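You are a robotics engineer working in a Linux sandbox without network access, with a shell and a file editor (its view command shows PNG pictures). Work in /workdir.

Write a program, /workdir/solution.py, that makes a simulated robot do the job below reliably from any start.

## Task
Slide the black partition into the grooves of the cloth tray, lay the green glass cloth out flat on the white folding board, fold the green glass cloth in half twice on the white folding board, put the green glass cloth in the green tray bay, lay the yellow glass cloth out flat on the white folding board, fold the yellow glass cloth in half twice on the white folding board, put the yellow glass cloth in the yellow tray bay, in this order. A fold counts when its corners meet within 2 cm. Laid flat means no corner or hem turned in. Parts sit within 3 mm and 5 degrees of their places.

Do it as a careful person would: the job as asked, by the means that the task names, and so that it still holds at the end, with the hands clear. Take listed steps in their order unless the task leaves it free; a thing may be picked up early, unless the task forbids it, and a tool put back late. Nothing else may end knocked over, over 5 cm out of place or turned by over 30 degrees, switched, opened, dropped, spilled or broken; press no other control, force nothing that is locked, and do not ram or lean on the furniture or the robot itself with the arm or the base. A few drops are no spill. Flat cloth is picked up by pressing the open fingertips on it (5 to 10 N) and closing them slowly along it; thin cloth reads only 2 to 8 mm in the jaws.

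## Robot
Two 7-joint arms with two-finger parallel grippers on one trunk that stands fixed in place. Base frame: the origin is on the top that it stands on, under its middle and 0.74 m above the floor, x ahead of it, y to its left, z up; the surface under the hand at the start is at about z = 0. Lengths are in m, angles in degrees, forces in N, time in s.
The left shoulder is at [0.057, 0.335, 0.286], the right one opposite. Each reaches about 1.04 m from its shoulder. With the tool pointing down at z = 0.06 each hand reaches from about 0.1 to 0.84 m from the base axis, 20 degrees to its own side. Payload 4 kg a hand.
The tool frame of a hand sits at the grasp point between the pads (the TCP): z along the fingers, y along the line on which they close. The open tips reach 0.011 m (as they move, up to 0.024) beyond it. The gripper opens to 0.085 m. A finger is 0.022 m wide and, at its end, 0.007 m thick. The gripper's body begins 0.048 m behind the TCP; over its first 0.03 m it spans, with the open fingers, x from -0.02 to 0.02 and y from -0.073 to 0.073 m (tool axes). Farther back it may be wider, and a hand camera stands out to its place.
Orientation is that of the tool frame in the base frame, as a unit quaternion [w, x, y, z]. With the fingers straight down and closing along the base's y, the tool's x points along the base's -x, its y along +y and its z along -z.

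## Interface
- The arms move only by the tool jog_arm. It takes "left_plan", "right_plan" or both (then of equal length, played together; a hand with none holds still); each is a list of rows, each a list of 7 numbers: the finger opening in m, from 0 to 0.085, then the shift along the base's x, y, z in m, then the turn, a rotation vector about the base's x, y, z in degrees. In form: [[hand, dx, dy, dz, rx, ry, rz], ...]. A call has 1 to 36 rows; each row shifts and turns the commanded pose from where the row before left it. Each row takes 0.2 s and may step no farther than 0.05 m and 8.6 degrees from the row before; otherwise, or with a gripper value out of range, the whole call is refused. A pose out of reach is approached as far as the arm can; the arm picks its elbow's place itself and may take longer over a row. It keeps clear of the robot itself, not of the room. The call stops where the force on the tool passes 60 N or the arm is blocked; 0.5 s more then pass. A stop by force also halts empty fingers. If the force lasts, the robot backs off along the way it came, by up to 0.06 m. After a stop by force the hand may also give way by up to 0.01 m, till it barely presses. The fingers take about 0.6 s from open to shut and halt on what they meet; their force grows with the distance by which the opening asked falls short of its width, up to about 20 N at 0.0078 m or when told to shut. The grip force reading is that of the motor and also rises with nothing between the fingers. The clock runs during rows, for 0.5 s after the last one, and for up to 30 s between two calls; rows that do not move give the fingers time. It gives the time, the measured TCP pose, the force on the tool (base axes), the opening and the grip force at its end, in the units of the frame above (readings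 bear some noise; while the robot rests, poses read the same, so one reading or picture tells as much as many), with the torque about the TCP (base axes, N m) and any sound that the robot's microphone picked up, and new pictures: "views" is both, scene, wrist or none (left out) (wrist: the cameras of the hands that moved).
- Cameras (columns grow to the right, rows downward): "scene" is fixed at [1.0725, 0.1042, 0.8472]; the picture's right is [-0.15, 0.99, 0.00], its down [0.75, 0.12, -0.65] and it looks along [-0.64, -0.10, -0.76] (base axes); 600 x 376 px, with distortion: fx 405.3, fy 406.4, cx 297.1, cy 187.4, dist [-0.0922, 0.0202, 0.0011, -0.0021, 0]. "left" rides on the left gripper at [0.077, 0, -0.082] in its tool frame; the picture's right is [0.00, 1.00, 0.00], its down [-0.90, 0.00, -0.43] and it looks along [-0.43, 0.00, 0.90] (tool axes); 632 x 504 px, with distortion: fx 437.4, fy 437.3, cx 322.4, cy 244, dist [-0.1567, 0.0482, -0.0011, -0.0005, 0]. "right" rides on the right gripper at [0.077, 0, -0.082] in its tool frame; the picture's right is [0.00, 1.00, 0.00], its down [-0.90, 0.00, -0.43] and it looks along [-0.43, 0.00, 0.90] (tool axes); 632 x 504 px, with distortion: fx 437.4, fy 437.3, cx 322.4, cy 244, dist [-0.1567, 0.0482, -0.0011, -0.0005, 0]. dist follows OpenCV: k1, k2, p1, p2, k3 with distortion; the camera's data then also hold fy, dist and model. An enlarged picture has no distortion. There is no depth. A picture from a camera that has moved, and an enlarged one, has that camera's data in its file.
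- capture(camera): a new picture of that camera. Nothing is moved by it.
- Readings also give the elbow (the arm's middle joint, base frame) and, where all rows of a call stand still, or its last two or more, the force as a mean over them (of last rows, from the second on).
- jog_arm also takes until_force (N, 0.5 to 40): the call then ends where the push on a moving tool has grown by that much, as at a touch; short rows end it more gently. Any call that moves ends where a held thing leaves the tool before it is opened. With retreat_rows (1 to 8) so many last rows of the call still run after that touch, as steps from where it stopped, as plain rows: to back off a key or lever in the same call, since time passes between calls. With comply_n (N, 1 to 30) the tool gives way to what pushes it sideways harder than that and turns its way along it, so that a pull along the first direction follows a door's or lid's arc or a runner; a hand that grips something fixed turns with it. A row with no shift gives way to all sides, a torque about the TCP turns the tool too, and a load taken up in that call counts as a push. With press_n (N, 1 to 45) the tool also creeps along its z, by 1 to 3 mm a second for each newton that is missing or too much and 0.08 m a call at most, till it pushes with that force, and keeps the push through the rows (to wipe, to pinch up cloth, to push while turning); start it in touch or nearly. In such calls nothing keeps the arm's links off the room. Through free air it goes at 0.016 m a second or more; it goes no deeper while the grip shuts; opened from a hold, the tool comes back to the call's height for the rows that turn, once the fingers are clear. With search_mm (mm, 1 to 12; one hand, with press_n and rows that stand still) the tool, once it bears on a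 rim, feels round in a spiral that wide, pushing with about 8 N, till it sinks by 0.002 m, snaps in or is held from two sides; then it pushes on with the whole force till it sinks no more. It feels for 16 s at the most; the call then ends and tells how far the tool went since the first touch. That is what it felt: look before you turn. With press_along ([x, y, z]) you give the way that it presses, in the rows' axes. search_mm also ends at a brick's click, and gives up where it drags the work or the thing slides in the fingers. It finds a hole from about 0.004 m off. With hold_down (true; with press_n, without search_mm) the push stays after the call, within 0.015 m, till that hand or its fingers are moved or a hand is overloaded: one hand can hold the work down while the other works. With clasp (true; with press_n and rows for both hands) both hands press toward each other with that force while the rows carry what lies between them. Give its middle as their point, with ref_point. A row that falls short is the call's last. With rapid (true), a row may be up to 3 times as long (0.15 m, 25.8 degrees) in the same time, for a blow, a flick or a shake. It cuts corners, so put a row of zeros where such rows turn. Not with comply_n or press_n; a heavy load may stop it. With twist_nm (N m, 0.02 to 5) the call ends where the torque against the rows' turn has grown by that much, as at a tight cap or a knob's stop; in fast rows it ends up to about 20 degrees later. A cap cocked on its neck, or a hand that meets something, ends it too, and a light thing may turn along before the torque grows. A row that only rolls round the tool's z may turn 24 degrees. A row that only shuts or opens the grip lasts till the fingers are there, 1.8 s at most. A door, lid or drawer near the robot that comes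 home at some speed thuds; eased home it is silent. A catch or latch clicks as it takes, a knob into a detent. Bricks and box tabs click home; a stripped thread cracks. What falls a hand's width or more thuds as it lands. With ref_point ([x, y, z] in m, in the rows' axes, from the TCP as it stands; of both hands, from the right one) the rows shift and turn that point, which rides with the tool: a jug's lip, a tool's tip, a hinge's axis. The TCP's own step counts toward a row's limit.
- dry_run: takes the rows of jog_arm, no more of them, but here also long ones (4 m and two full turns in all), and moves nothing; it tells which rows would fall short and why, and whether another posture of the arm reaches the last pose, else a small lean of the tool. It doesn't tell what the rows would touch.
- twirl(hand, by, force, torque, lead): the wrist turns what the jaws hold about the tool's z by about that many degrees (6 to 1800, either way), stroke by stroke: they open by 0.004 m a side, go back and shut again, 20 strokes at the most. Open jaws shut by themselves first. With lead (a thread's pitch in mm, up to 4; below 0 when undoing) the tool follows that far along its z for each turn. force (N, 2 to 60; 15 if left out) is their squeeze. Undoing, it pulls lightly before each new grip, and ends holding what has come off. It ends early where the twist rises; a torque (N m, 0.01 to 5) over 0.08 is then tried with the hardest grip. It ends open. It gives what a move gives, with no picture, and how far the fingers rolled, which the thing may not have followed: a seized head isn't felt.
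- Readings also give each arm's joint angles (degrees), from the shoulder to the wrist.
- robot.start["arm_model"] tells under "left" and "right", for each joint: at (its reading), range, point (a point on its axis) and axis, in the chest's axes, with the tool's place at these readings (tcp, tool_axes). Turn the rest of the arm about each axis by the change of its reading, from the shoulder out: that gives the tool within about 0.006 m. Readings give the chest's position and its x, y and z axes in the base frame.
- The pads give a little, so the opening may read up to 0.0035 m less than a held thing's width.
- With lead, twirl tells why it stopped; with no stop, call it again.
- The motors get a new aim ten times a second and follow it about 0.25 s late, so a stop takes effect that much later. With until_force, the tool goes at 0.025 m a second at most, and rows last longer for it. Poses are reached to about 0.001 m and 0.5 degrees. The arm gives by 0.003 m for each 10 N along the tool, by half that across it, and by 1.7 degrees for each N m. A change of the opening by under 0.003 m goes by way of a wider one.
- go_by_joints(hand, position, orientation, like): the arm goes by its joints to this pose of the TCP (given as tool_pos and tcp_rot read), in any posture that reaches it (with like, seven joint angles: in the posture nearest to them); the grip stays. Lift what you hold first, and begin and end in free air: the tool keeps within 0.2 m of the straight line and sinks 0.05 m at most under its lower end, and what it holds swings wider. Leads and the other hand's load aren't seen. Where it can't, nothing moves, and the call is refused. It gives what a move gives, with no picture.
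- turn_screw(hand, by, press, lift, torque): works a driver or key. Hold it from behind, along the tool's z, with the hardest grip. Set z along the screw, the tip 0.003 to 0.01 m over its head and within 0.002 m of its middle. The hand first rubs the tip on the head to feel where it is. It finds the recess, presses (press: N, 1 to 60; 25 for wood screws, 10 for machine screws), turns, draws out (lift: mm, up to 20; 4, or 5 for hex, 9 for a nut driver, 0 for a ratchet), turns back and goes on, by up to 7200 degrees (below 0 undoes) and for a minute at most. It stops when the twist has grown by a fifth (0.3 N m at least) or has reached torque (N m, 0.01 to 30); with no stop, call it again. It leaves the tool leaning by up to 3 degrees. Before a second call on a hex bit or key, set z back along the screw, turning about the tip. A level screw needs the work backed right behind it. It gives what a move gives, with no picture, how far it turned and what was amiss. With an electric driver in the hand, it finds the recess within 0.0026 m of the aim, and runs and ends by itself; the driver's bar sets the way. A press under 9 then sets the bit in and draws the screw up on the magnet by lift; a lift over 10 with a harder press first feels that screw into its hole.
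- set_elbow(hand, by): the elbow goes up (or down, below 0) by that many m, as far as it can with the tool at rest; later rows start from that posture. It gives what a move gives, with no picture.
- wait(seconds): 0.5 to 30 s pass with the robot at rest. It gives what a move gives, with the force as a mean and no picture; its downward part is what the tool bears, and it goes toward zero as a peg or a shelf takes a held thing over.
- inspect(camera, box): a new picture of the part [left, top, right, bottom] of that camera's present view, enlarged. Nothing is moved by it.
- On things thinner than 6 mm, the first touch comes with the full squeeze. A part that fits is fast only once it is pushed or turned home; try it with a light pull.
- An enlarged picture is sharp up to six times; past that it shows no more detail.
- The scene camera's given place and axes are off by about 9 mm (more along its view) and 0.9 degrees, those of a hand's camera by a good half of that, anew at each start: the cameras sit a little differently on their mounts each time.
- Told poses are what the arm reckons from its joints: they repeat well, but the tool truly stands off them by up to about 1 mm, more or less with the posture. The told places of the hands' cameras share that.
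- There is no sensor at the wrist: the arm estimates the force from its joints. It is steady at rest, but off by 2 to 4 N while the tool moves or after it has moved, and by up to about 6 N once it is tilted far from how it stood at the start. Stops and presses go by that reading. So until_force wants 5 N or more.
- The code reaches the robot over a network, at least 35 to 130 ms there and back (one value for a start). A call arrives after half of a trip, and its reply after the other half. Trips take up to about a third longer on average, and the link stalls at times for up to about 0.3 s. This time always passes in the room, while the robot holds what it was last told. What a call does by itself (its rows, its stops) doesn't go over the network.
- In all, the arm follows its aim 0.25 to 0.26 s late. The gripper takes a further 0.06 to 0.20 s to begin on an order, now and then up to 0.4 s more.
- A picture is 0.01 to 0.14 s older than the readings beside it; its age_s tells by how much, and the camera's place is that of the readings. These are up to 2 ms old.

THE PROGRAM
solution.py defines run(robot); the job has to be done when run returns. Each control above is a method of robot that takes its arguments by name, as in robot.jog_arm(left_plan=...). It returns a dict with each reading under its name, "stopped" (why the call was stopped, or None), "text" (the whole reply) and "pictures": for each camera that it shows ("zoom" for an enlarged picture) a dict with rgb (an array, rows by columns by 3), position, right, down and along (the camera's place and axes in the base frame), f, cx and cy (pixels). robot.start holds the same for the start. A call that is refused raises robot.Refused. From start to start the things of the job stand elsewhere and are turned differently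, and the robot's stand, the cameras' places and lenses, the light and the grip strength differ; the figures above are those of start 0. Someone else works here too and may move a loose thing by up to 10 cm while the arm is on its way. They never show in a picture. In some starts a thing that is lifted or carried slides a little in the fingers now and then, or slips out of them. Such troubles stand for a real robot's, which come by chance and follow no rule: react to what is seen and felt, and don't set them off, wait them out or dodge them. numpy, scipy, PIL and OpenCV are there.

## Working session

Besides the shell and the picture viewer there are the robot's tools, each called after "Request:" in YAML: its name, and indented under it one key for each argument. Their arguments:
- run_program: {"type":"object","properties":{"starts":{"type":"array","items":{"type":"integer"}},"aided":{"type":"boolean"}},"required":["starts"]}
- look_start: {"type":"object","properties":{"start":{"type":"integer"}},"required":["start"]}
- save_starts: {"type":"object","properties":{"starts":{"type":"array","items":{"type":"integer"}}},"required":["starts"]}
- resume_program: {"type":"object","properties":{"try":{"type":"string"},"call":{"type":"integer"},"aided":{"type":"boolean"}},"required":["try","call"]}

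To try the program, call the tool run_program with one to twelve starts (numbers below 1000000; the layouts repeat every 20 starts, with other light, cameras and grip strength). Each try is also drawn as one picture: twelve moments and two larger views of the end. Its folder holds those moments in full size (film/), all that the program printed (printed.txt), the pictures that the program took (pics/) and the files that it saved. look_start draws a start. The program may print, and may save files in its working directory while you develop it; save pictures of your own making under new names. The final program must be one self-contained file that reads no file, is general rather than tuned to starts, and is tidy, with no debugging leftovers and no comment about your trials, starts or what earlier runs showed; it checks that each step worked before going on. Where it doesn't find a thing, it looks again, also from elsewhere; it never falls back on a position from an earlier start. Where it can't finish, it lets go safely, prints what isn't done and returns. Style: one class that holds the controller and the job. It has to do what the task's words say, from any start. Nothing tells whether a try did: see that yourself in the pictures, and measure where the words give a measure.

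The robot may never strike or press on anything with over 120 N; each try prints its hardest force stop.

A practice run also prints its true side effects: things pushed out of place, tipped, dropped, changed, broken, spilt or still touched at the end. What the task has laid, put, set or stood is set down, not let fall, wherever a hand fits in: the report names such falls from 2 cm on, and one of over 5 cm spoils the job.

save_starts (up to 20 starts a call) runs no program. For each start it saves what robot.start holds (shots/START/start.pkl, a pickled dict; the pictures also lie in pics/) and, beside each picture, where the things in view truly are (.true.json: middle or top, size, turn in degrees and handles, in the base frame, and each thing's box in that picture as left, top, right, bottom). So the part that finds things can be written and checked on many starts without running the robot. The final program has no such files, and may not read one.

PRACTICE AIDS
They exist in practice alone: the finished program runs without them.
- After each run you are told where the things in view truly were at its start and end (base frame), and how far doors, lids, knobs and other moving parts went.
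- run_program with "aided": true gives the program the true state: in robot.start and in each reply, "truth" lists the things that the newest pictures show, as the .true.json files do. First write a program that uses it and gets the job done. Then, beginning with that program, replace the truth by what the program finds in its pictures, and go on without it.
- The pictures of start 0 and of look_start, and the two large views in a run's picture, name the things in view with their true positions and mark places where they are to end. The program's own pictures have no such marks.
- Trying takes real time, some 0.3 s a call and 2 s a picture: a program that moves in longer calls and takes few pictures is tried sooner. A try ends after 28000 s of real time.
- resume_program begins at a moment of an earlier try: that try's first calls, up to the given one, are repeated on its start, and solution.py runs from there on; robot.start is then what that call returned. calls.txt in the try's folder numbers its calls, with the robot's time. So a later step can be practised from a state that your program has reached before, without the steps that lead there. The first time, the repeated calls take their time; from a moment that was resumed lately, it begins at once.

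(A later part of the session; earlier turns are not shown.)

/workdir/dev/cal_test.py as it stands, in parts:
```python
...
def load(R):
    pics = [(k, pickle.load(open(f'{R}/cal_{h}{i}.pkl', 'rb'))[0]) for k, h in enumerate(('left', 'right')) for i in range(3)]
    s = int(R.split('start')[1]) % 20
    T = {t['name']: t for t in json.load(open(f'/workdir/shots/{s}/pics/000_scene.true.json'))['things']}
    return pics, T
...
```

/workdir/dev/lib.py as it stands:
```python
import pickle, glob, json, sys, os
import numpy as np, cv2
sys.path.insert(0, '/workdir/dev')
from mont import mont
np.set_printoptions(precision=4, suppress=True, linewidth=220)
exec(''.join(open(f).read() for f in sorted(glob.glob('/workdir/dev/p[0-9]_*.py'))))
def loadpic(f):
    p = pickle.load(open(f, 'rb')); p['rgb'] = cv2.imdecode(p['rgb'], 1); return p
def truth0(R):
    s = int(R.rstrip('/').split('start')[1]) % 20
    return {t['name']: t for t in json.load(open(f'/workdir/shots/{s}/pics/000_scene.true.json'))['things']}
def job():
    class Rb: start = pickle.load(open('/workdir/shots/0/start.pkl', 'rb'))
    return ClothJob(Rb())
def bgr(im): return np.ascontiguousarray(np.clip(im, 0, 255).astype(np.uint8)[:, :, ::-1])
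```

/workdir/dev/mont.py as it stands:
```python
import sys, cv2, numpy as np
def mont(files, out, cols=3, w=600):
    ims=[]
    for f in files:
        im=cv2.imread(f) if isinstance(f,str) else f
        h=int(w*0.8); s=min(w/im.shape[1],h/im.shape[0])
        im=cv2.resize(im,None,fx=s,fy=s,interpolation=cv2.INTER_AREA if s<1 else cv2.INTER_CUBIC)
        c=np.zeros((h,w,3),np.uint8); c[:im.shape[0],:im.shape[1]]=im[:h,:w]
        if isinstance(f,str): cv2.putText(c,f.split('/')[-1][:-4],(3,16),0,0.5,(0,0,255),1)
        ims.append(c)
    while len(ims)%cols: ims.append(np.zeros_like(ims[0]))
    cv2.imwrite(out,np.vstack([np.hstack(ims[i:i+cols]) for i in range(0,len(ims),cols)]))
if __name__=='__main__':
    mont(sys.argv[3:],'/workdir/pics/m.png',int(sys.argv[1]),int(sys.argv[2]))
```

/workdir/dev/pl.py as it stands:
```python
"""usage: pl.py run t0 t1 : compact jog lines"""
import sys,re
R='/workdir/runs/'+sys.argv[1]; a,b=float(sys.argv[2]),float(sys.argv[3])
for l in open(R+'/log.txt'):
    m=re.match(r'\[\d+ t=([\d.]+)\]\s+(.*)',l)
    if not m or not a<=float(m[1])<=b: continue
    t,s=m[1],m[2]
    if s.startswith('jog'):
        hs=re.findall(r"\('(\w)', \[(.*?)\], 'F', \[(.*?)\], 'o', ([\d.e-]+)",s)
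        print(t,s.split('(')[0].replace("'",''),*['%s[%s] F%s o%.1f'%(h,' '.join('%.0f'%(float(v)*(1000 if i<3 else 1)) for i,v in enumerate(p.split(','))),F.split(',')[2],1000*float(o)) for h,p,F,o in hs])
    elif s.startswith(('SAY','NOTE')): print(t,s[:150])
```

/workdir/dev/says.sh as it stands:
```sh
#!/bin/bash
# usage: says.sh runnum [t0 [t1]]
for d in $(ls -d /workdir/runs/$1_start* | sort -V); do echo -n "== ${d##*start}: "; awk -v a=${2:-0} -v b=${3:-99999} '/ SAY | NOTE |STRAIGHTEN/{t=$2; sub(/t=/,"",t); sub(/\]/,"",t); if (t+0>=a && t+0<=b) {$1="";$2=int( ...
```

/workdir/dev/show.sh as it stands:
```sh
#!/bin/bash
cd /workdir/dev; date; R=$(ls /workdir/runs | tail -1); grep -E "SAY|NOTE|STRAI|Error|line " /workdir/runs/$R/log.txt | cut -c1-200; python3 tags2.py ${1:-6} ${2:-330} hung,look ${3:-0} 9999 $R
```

```bash
/workdir/dev/show.sh 6 330 270
```

```text
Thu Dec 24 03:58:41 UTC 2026
[5 t=231.8] SAY y 0.98/1.0 [270 276 271 274] [1 1 1 3] [0.6 1.  1.  1. ] in [-4, -4, -4, -1]
[30 t=238.6] SAY P tugged 0:(143 -128 6) 1:(142 150 18) 2:(-137 133 6) 3:(-134 -142 15) | l(122 124 6)o0.0 r(-113 -117 6)o0.0
[42 t=242.9] SAY y 0.93/0.99 [269 269 270 272] [2 2 0 5] [0.7 0.7 0.8 0.9] in [-5, -4, -5, 0]
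[44 t=242.9] SAY P flat 0:(133 -136 6) 1:(130 138 8) 2:(-147 122 6) 3:(-139 -146 11) |
[44 t=242.9] SAY spots [ -7.9 121.1] [  -4.2 -124.1]
[83 t=254.2] SAY pinch l2.4 r2.4
[89 t=255.3] SAY P ridge 0:(104 -143 6) 1:(97 137 9) 2:(-113 128 6) 3:(-97 -144 8) | l(-8 121 52)o2.4 r(-4 -125 52)o2.4
[100 t=257.2] SAY P up 0:(-5 -147 41) 1:(-2 132 43) 2:(-3 129 41) 3:(-16 -139 51) | l(-8 121 165)o2.4 r(-5 -125 165)o2.4
[110 t=259.1] SAY P turned 0:(141 -146 42) 1:(143 134 44) 2:(143 131 41) 3:(128 -138 50) | l(129 123 165)o2.4 r(131 -123 165)o2.4
[140 t=263.7] SAY P laid 0:(139 -144 8) 1:(135 136 13) 2:(139 135 7) 3:(130 -139 6) | l(14 124 12)o2.4 r(16 -122 12)o2.4
[164 t=270.2] STRAIGHTEN go_ r
[170 t=276.9] SAY y 0.48/0.53
[171 t=276.9] SAY P fold1 0:(140 -144 8) 1:(135 136 10) 2:(139 135 8) 3:(131 -139 6) |
[181 t=282.6] STRAIGHTEN set r
[187 t=283.5] STRAIGHTEN set l
[192 t=288.5] NOTE ['left hand out of reach, approached as far as the arm can: row 2 (row 2: the arm would meet the other arm; short by 0.01 m and 2.0 degrees)', 'right hand out of reach, approached a
[208 t=296.2] SAY P ironed 0:(140 -144 8) 1:(135 136 10) 2:(139 135 8) 3:(131 -139 6) | l(19 130 41)o0.0 r(12 -119 38)o0.0
[226 t=303.8] SAY y 0.48/0.53
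[227 t=303.8] SAY P strip 0:(140 -144 8) 1:(135 136 10) 2:(139 135 8) 3:(131 -139 6) |
[227 t=303.8] SAY spots [132.4  -4.8] [24.4 -5.4]
[277 t=316.8] SAY pinch l4.1 r7.7
[287 t=317.8] SAY P ridge 0:(133 -108 8) 1:(138 95 12) 2:(141 92 6) 3:(125 -104 6) | l(131 -5 52)o4.1 r(27 -5 53)o7.7
[301 t=320.5] SAY P up 0:(128 -20 45) 1:(135 5 52) 2:(131 1 45) 3:(121 -12 47) | l(130 -5 167)o4.1 r(26 -5 167)o7.7
[325 t=324.2] SAY P turned 0:(145 -6 47) 1:(122 -6 52) 2:(124 -6 48) 3:(135 -16 48) | l(131 -9 169)o3.6 r(130 -112 167)o4.1
[356 t=329.0] SAY P laid 0:(144 -10 14) 1:(134 -2 6) 2:(140 -8 6) 3:(142 -22 9) | l(21 -9 16)o3.6 r(19 -113 15)o4.4
[402 t=343.6] STRAIGHTEN go_ r
[404 t=349.3] SAY y 0.25/0.28
[405 t=349.3] SAY P fold2 0:(135 -22 14) 1:(128 -15 6) 2:(133 -20 6) 3:(133 -34 10) |
[446 t=368.1] SAY y 0.25/0.28
[447 t=368.1] SAY P stamped 0:(130 -20 16) 1:(128 -14 6) 2:(133 -20 6) 3:(130 -33 11) |
[447 t=368.1] SAY 0.03
[447 t=368.1] SAY END
```

View /workdir/pics/m.png

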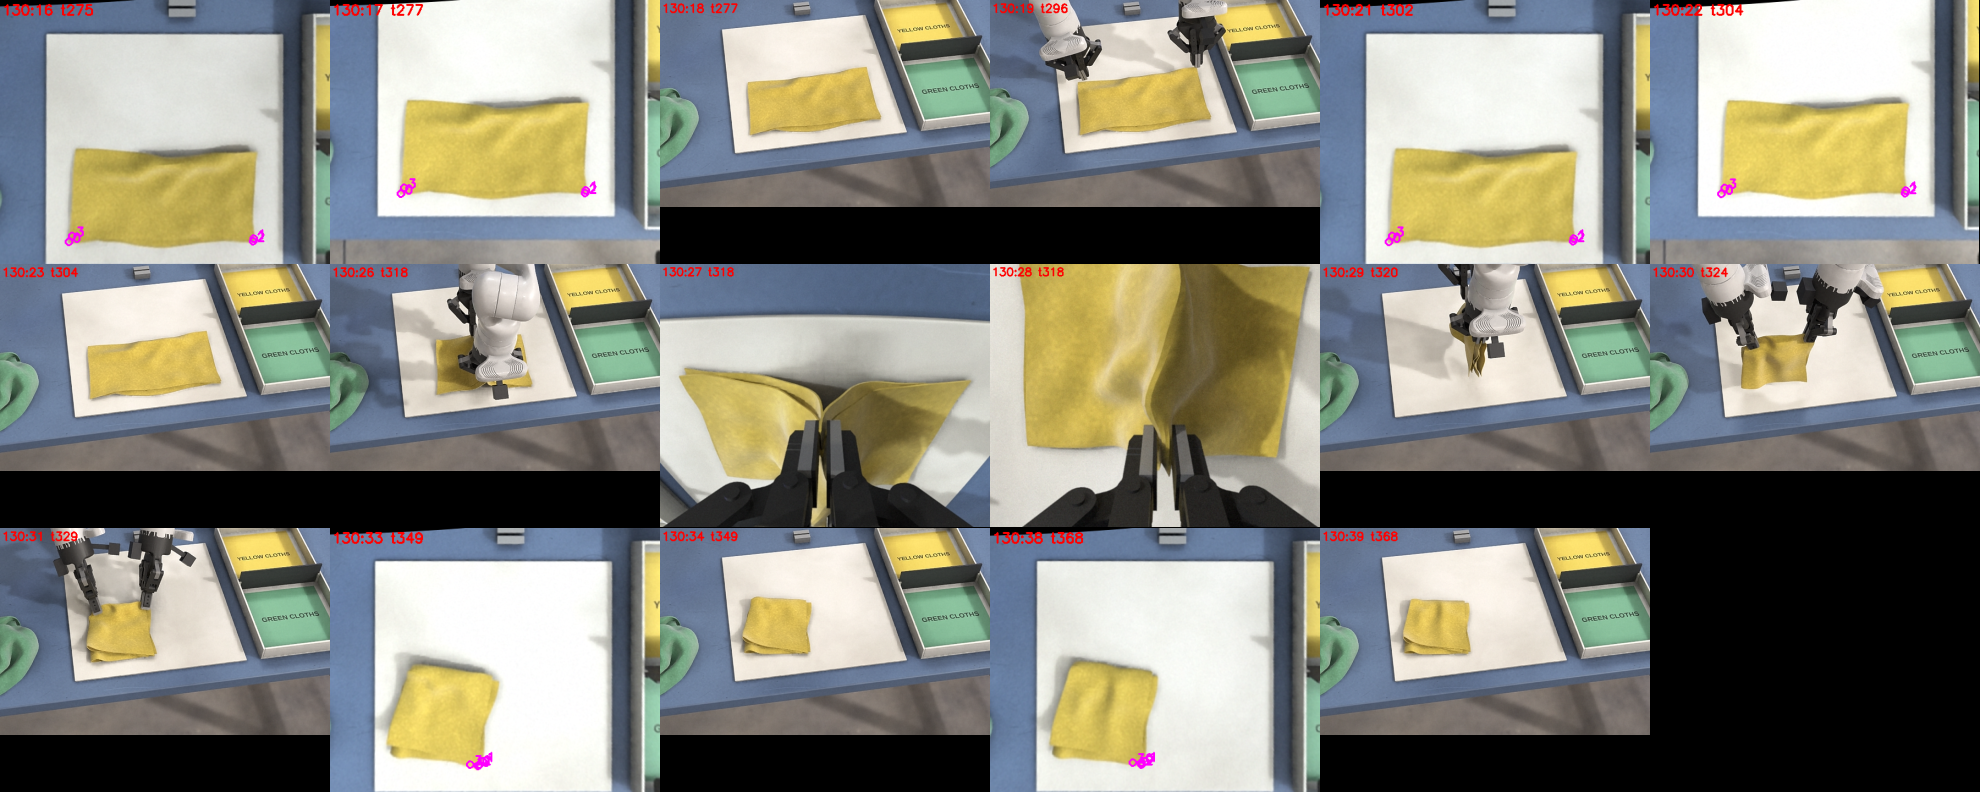

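```bash
cd /workdir/dev && ./says.sh 038 85 400 | sed 's/STRAIGHTEN [a-z_]* [lr]/S/g; s/join \[[^]]*\]/join/g' | cut -c1-1500; grep NOTE /workdir/runs/046_start130/log.txt | cut -c1-400; python3 pl.py 046_start130 277 297
```

```text
== 120:  88 partition True [0.52, 0.417, 0.034]; 91 g 0.33/0.36; 101 pinch r2.2; 113 tail d319 m0.98 a85 [126 114]; 113 join; 124 pinch l3.0; 141 S; 144 apex? [(229, np.float64(1.0)), (295, np.float64(0.4))]; 144 join; 153 MISS l1.1; 163 g 0.66/0.68; 179 MISS l2.2 r1.1; 187 g 0.69/0.7; 202 pinch l1.9 r2.2; 202 lay -1; 221 g 0.94/0.96 [272 269 226 258] [1 7 1 1] [0.7 0.4 0. 0.7] in [-3, 0, 29, -2]; 232 pinch l2.2 r1.9; 232 lay -1; 250 S; 254 g 0.94/0.97 [274 275 262 260] [3 1 2 9] [0.5 1. 0.9 0. ] in [-2, -2, -2, -3]; 254 drag -1.0; 265 g 0.99/1.0 [272 279 270 275] [5 0 3 1] [0.6 1. 0.8 0.2] in [-3, -1, -1, -3]; 277 MISS l2.2 r0.0; 288 g 0.99/1.0 [272 276 266 272] [7 0 4 2] [0. 1. 0.4 1. ] in [-3, -2, -3, -3]; 288 drag 1; 300 g 0.98/0.98 [274 279 265 272] [5 1 4 2] [0.5 1. 0.7 1. ] in [-3, -2, -3, -3]; 311 pinch l2.2 r2.2; 312 lop 1; 312 lop 7; 326 g 0.50/0.54; 326 fold1 [148 282] [[-9, 0, 2], [1, -1, 1]]; 344 pinch l2.2 r2.2; 345 lop 4; 345 lop 10; 365 S; 370 g 0.32/0.34; 372 g 0.32/0.34; 380 CAP;
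== 121:  88 partition True [0.52, 0.415, 0.034]; 91 y 0.29/0.3; 101 pinch r2.5; 112 tail d243 m0.89 a95 [ 87 186]; 130 NOTE ['stopped in row 2 (left hand): the held thing left the tool']; 130 MISS l0.0; 141 y 0.35/0.39; 150 pinch r3.6; 160 tail d229 m0.28 a98 [33 99]; 178 pinch l2.9; 191 tail d261 m0.29 a108 [81 36]; 200 S; 211 pinch r2.2; 223 tail d297 m0.81 a94 [48 51]; 231 y 0.39/0.44; 245 pinch r6.1; 255 tail d189 m0.55 a87 [141 18]; 274 pinch l2.5; 287 tail d257 m0.46 a71 [93 51]; 298 S; 312 pinch r2.5; 325 tail d330 m0.96 a84 [87 99]; 325 join; 341 pinch l2.5; 358 S; 362 apex? [(320, np.float64(1.0)), (72, np.float64(0.7)), (200, np.float64(0.2))]; 362 join; 376 pinch l3.2; 376 lay -1; 390 CAP;
== 122:  85 slid True 0.0028; 92 partition True [0.52, 0.415, 0.034]; 96 S; 98 y 0.29/0.3; 115 pinch r2.4; 126 tail d236 m0.94 a93 [ 99 150]; 137 S; 152 pinch l2.4; 165 tail d273 m0.74 a77 [105 141]; 165 join; 177 pinch r3.2; 195 S; 197 apex? [(223, np.float64(0.7)), (196, np.float64(0.5)), (256, np.float64(0.2))]; 197 join; 208 MISS r0.0; 216 y 0.61/0.62; 229 MISS l0.0 r2.4; 239 y 0.68/0.68; 250 MISS l0.0; 257 y 0.72/0.74; 268 pinch l3.6; 280 tail d225 m0.79 a80 [117 51]; 297 pinch r3.2; 308 tail d294 m0.98 a85 [147 84]; 308 join; 319 pinch l2.4; 334 apex? [(231, np.float64(0.8)), (272, np.float64(0.8)), (167, np.float64(0.8)), (197, np.float64(0.7)), (39, np.float64(0.5)), (107, np.float64(0.5)), (235, np.float6; 334 join; 349 pinch l2.0; 349 lay -1; 366 S; 370 y 0.90/0.93 [275 278 226 229] [3 5 1 3] [1. 0.7 1. 0. ] in [-4, -3, -1, 18]; 387 MISS l1.5 r2.8; 390 CAP;
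== 123:  89 partition True [0.52, 0.415, 0.034]; 92 g 0.34/0.36; 102 pinch r2.0; 114 tail d253 m0.46 a76 [129 27]; 135 pinch l3.3; 147 join; 162 pinch r2.4; 162 lay -1; 181 S; 184 g 0.45/0.48; 199 pinch r2.9; 211 tail d328 m0.57 a73 [114 108]; 211 join; 225 pinch l2.9; 242 S; 246 apex? [(320, np.float64(0.9)), (234, np.float64(0.9)), (254, np.float64(0.4)), (45, np.float64(0.3))]; 246 join; 256 pinch l2.4; 256 lay -1; 274 g 0.88/0.89 [270 271 266 218] [1 0 0 1] [1. 0.7 0.9 0.9] in [-1, -4, -2, -1]; 290 pinch l2.9 r2.9; 290 lay -1; 309 g 0.92/0.94 [277 277 279 229] [1 0 1 5] [1. 0.7 0.9 0.9] in [-1, -4, -1, 0]; 324 pinch l2.4 r2.0; 324 lay -1; 343 g 0.97/0.99 [273 264 272 276] [1 0 2 5] [0.9 0.7 0.5 0.5] in [-2, -3, -1, -1]; 354 pinch l2.4 r2.4; 354 lop 2; 354 lop 2; 368 g 0.51/0.54; 368 fold1 [147 288] [[-1, -12, 0], [3, 3, 1]]; 380 CAP;
== 124:  90 partition True [0.52, 0.415, 0.034]; 93 y 0.29/0.3; 103 pinch r3.6; 114 join; 129 pinch l3.6; 129 lay -1; 148 y 0.64/0.67; 160 pinch l1.9 r3.6; 160 lay -1; 179 y 0.67/0.7; 196 pinch l2.4 r2.9; 196 lay -1; 214 y 0.64/0.67; 231 pinch l2.4 r2.4; 231 lay 1; 249 y 0.96/0.98 [270 259 275 266] [3 2 0 3] [0.5 1. 0.9 0.7] in [-1, -1, -3, -2]; 249 drag -1; 261 y 0.98/1.0 [271 270 278 269] [1 2 1 4] [0.7 1. 0.9 0.6] in [-1, -1, -3, -2]; 272 pinch l2.4 r2.4; 273 lop 3; 273 lop 1; 288 S; 293 y 0.49/0.52; 293 fold1 [144 286] [[-2, 10, 9], [-2, 2, 5]]; 313 pinch l4.3 r3.6; 314 lop 2; 314 lop 3; 333 y 0.26/0.28; 340 y 0.26/0.28; 340 fold2 [141 158] max 26 [[6, 11, -3], [-3, -10, -3], [4, -12, -2], [-6, 11, 6]]; 354 pinch l4.1; 371 bay max 237 [[102, -78, -2], [7, -83, -2], [-37, 76, 2], [-71, 84, 4]]; 371 END;
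== 125:  88 slid True 0.0029; 95 partition True [0.42, 0.466, 0.034]; 98 S; 100 S; 104 y 0.28/0.3; 117 y 0.32/0.33; 128 pinch r3.2; 140 tail d105 m0.36 a83 [12 51]; 150 S; 153 low agreement 0.6; 160 pinch l2.3; 172 tail d229 m0.74 a90 [36 33]; 182 S; 199 pinch r2.3; 211 tail d299 m0.73 a77 [123 69]; 211 join; 222 pinch l2.3; 239 S; 241 apex? [(293, np.float64(0.6)), (28, np.float64(0.2)), (15, np.float64(0.2))]; 249 S; 256 y 0.51/0.56; 270 pinch r3.2; 282 tail d276 m0.06 a64 [21 81]; 292 S; 305 pinch l4.9; 317 tail d303 m0.72 a91 [33 45]; 326 S; 335 pinch r2.3; 349 NOJOIN [ 26 -168]; 349 tail d311 m0.00 a36 [54 69]; 359 S; 361 y 0.35/0.39; 378 pinch r2.3; 391 tail d244 m0.99 a86 [72 87]; 394 CAP;
== 126:  87 slid True 0.0032; 94 partition True [0.47, 0.465, 0.034]; 98 g 0.33/0.36; 114 pinch r2.4; 126 join; 140 pinch l2.9; 140 lay -1; 161 g 0.36/0.4; 176 pinch l2.4; 188 join; 202 pinch r3.5; 202 lay -1; 223 g 0.99/1.0 [270 277 273 277] [5 0 2 0] [0.8 0. 1. 1. ] in [-3, 0, -2, -3]; 223 drag -1; 235 g 0.99/1.0 [269 275 272 281] [4 1 3 1] [0.8 0.8 1. 1. ] in [-3, 0, -2, -3]; 246 pinch l2.4 r2.4; 247 lop 3; 247 lop 1; 261 S; 266 g 0.51/0.53; 266 fold1 [143 283] [[5, 2, 3], [-2, 1, 2]]; 283 pinch l3.5 r2.9; 284 lop 4; 284 lop 6; 302 g 0.25/0.26; 308 g 0.24/0.26; 308 fold2 [142 142] max 16 [[-9, 4, 0], [5, -4, 0], [0, 1, 0], [3, -2, 1]]; 324 pinch l4.0; 340 bay max 35 [[-6, -9, -3], [-14, 17, 0], [9, -9, 0], [11, 1, 1]]; 340 END;
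== 127:  91 partition True [0.521, 0.414, 0.034]; 94 y 0.29/0.3; 104 pinch r2.9; 115 join; 126 pinch l2.4; 126 lay -1; 147 y 0.54/0.56; 163 pinch l2.0 r3.3; 163 lay 1; 179 y 0.52/0.55; 196 pinch l2.0 r2.0; 196 lay -1; 214 y 0.58/0.61; 230 pinch l2.9 r2.0; 230 lay -1; 252 y 0.67/0.7; 268 pinch l2.9 r4.8; 268 lay -1; 288 y 0.67/0.71; 304 pinch l3.5 r2.0; 304 lay 1; 323 y 0.94/0.96 [269 252 265 277] [4 1 0 2] [0.8 0.7 0.5 0.8] in [-1, -2, -4, -3]; 323 drag -1; 335 y 0.97/1.0 [266 261 275 279] [4 1 1 2] [0.8 0.7 0.7 0.8] in [0, -2, -4, -3]; 335 drag 1; 348 y 0.98/1.0 [272 267 273 277] [3 0 1 2] [0.9 0.8 0.7 0.8] in [-1, -2, -3, -3]; 363 pinch l2.9 r2.0; 364 lop 3; 364 lop 3; 378 y 0.48/0.52; 378 fold1 [136 288] [[-8, -19, 7], [-8, -9, 2]]; 382 CAP;
== 128:  90 partition True [0.521, 0.415, 0.034]; 94 y 0.28/0.3; 108 pinch r3.2; 119 tail d192 m1.00 a87 [ 87 138]; 127 S; 143 pinch l2.7; 153 tail d342 m0.00 a52 [42 63]; 168 pinch r2.4; 182 tail d327 m0.85 a82 [54 93]; 182 join; 197 pinch l3.2; 213 S; 216 apex? [(315, np.float64(0.3)), (283, np.float64(0.2))]; 224 S; 226 y 0.26/0.31; 237 pinch r4.4; 247 tail d141 m0.15 a110 [15 27]; 263 pinch l4.4; 275 tail d267 m0.55 a79 [ 72 123]; 283 S; 295 pinch r2.4; 308 tail d319 m0.80 a81 [78 48]; 308 join; 324 pinch l2.4; 343 apex? [(195, np.float64(0.9)), (259, np.float64(0.2))]; 343 join; 353 pinch l3.2; 353 lay -1; 371 S; 374 y 0.50/0.55; 380 CAP;
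== 129: 
== 130:  91 partition True [0.47, 0.416, 0.034]; 94 S; 96 y 0.28/0.3; 111 pinch r3.6; 122 join; 132 pinch l2.4; 132 lay -1; 153 y 0.87/0.91 [234 270 255 278] [1 2 2 1] [0.6 0.7 0.9 1. ] in [-4, -3, -2, -3]; 166 pinch l2.0 r3.2; 166 lay -1; 186 y 0.95/0.99 [273 249 260 272] [1 1 5 1] [0.6 0.9 0.2 0.9] in [-4, -4, 0, -1]; 186 drag -1.0; 197 y 0.98/1.0 [270 273 269 275] [1 0 0 3] [0.7 0.9 1. 1. ] in [-4, -4, -3, -2]; 210 pinch l2.0 r2.7; 210 lay -1; 230 y 0.99/1.0 [271 275 272 274] [1 2 1 3] [0.6 1. 0.9 1. ] in [-4, -5, -4, -1]; 241 pinch l2.4 r2.4; 242 lop 4; 242 lop 3; 255 y 0.49/0.54; 255 fold1 [141 285] [[7, -10, 1], [-4, -5, 3]]; 268 pinch l2.4 r2.0; 269 lop 3; 269 lop 1; 287 S; 292 y 0.30/0.34; 294 y 0.30/0.34; 312 pinch r3.6; 326 join; 337 pinch l2.4; 337 lay -1; 356 S; 361 y 0.38/0.44; 373 pinch r2.0; 385 tail d338 m0.45 a77 [ 69 117]; 385 join; 395 pinch l2.0;
== 131:  95 slid True 0.0028; 102 partition True [0.519, 0.465, 0.034]; 106 y 0.29/0.3; 121 y 0.29/0.3; 132 pinch r2.0; 143 join; 158 pinch l2.4; 158 lay -1; 179 S; 187 y 0.97/1.0 [275 275 245 276] [1 1 1 0] [0. 0.9 1. 0.8] in [-6, -3, -2, 5]; 187 drag -1.0; 201 y 0.98/1.0 [272 275 254 277] [2 1 3 6] [0. 0.9 0.9 0.2] in [-6, -3, -1, 11]; 201 drag -1; 214 y 0.98/1.0 [273 275 268 275] [ 2 1 2 14] [0.7 0.9 0.9 0. ] in [-6, -3, -1, 8]; 225 pinch l2.4 r1.6; 225 lay 1; 242 y 0.99/1.0 [274 275 270 278] [3 1 2 3] [0.9 0.9 0.9 1. ] in [-7, -4, -1, -2]; 258 pinch l2.4 r2.8; 259 lop 2; 259 lop 3; 272 y 0.49/0.54; 272 fold1 [144 285] [[5, -4, 3], [0, 0, 5]]; 289 pinch l6.0 r2.0; 290 lop 2; 290 lop 5; 310 y 0.24/0.27; 317 y 0.24/0.27; 317 fold2 [137 143] max 20 [[-12, 4, -3], [3, -10, -2], [5, 10, 3], [6, -4, 3]]; 332 pinch l2.0; 341 y 0.24/0.28; 341 fold2 [141 143] max 40 [[-3, 7, -8], [13, -6, -7], [13, -3, 6],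 [-23, 2, 8]]; 351 pinch l3.6; 369 bay max 68 [[-24, 12, -2], [25, -35, -2], [0, 6, -2], [-1, 15, 7]]; 369 END;
[192 t=288.5] NOTE ['left hand out of reach, approached as far as the arm can: row 2 (row 2: the arm would meet the other arm; short by 0.01 m and 2.0 degrees)', 'right hand out of reach, approached as far as the arm can: row 2 (row 2: the arm would meet the other arm; short by 0.009 m and 1.0 degrees)', 'stopped in row 3 (right hand): the arm was blocked (hand on the other arm); the commanded pos
281.4 jog 16 {rapid: True}  r[499 -44 82 -181 -0 18] F -3.9 o0.0 l[494 53 94 182 16 -2] F 6.4 o0.0
282.6 jog 3 {}  r[501 -45 84 -180 0 18] F -11.4 o0.0 l[495 53 95 182 17 -2] F 12.4 o0.0
288.5 NOTE ['left hand out of reach, approached as far as the arm can: row 2 (row 2: the arm would meet the other arm; short by 0.01 m and 2.0 degrees)', 'r
288.5 jog 5 {rapid: True}  r[505 -58 92 -174 2 13] F 0.5 o0.0 l[492 46 99 182 16 -3] F 0.1 o0.0
289.9 jog 4 {}  r[500 -47 82 -181 -0 17] F -6.8 o0.0 l[495 54 94 181 16 -0] F 8.4 o0.0
291.6 jog 5 {press_n: 14, hold_down: True}  r[501 -43 76 -181 -0 18] F 1.9 o0.0
296.2 jog 20 {press_n: 6}  l[497 233 65 180 16 2] F 0.8 o0.0
296.2 SAY P ironed 0:(140 -144 8) 1:(135 136 10) 2:(139 135 8) 3:(131 -139 6) | l(19 130 41)o0.0 r(12 -119 38)o0.0
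```

```bash
cd /workdir/dev && python3 - <<'E'
from lib import *
ims = []
for f in sorted(glob.glob('/workdir/shots/*/start.pkl'), key=lambda f: int(f.split('/')[-2])):
    st = pickle.load(open(f, 'rb')); p = st['pictures']['scene']; n = f.split('/')[-2]
    if p['position'][0] < 0.85: print(n, np.round(p['position'], 2), np.round(p['along'], 2)); ims.append(bgr(p['rgb']))
P = np.array([pickle.load(open(f, 'rb'))['pictures']['scene']['position'] for f in glob.glob('/workdir/shots/*/start.pkl')]); k = P[:, 0] > 0.85
print(len(P), P[k].min(0), P[k].max(0))
for R in ('038_start129',):
    for f in sorted(glob.glob('/workdir/runs/%s/p*.pkl' % R))[:3]: ims.append(bgr(loadpic(f)['rgb']))
mont(ims, '/workdir/pics/m.png', 3, 600)
E
ls /workdir/runs | grep -E "start(11|102)$"
```

```text
11 [0.82 0.82 0.64] [-0.41 -0.68 -0.6 ]
211 [ 0.67 -0.45  0.88] [-0.32  0.49 -0.81]
216 [0.29 0.75 0.86] [-0.01 -0.6  -0.8 ]
217 [ 0.81 -0.43  0.8 ] [-0.52  0.44 -0.73]
40 [ 0.8929 -0.4693  0.6603] [1.4081 0.4935 1.2418]
010_start11
011_start11
012_start11
033_start11
034_start11
035_start102
```

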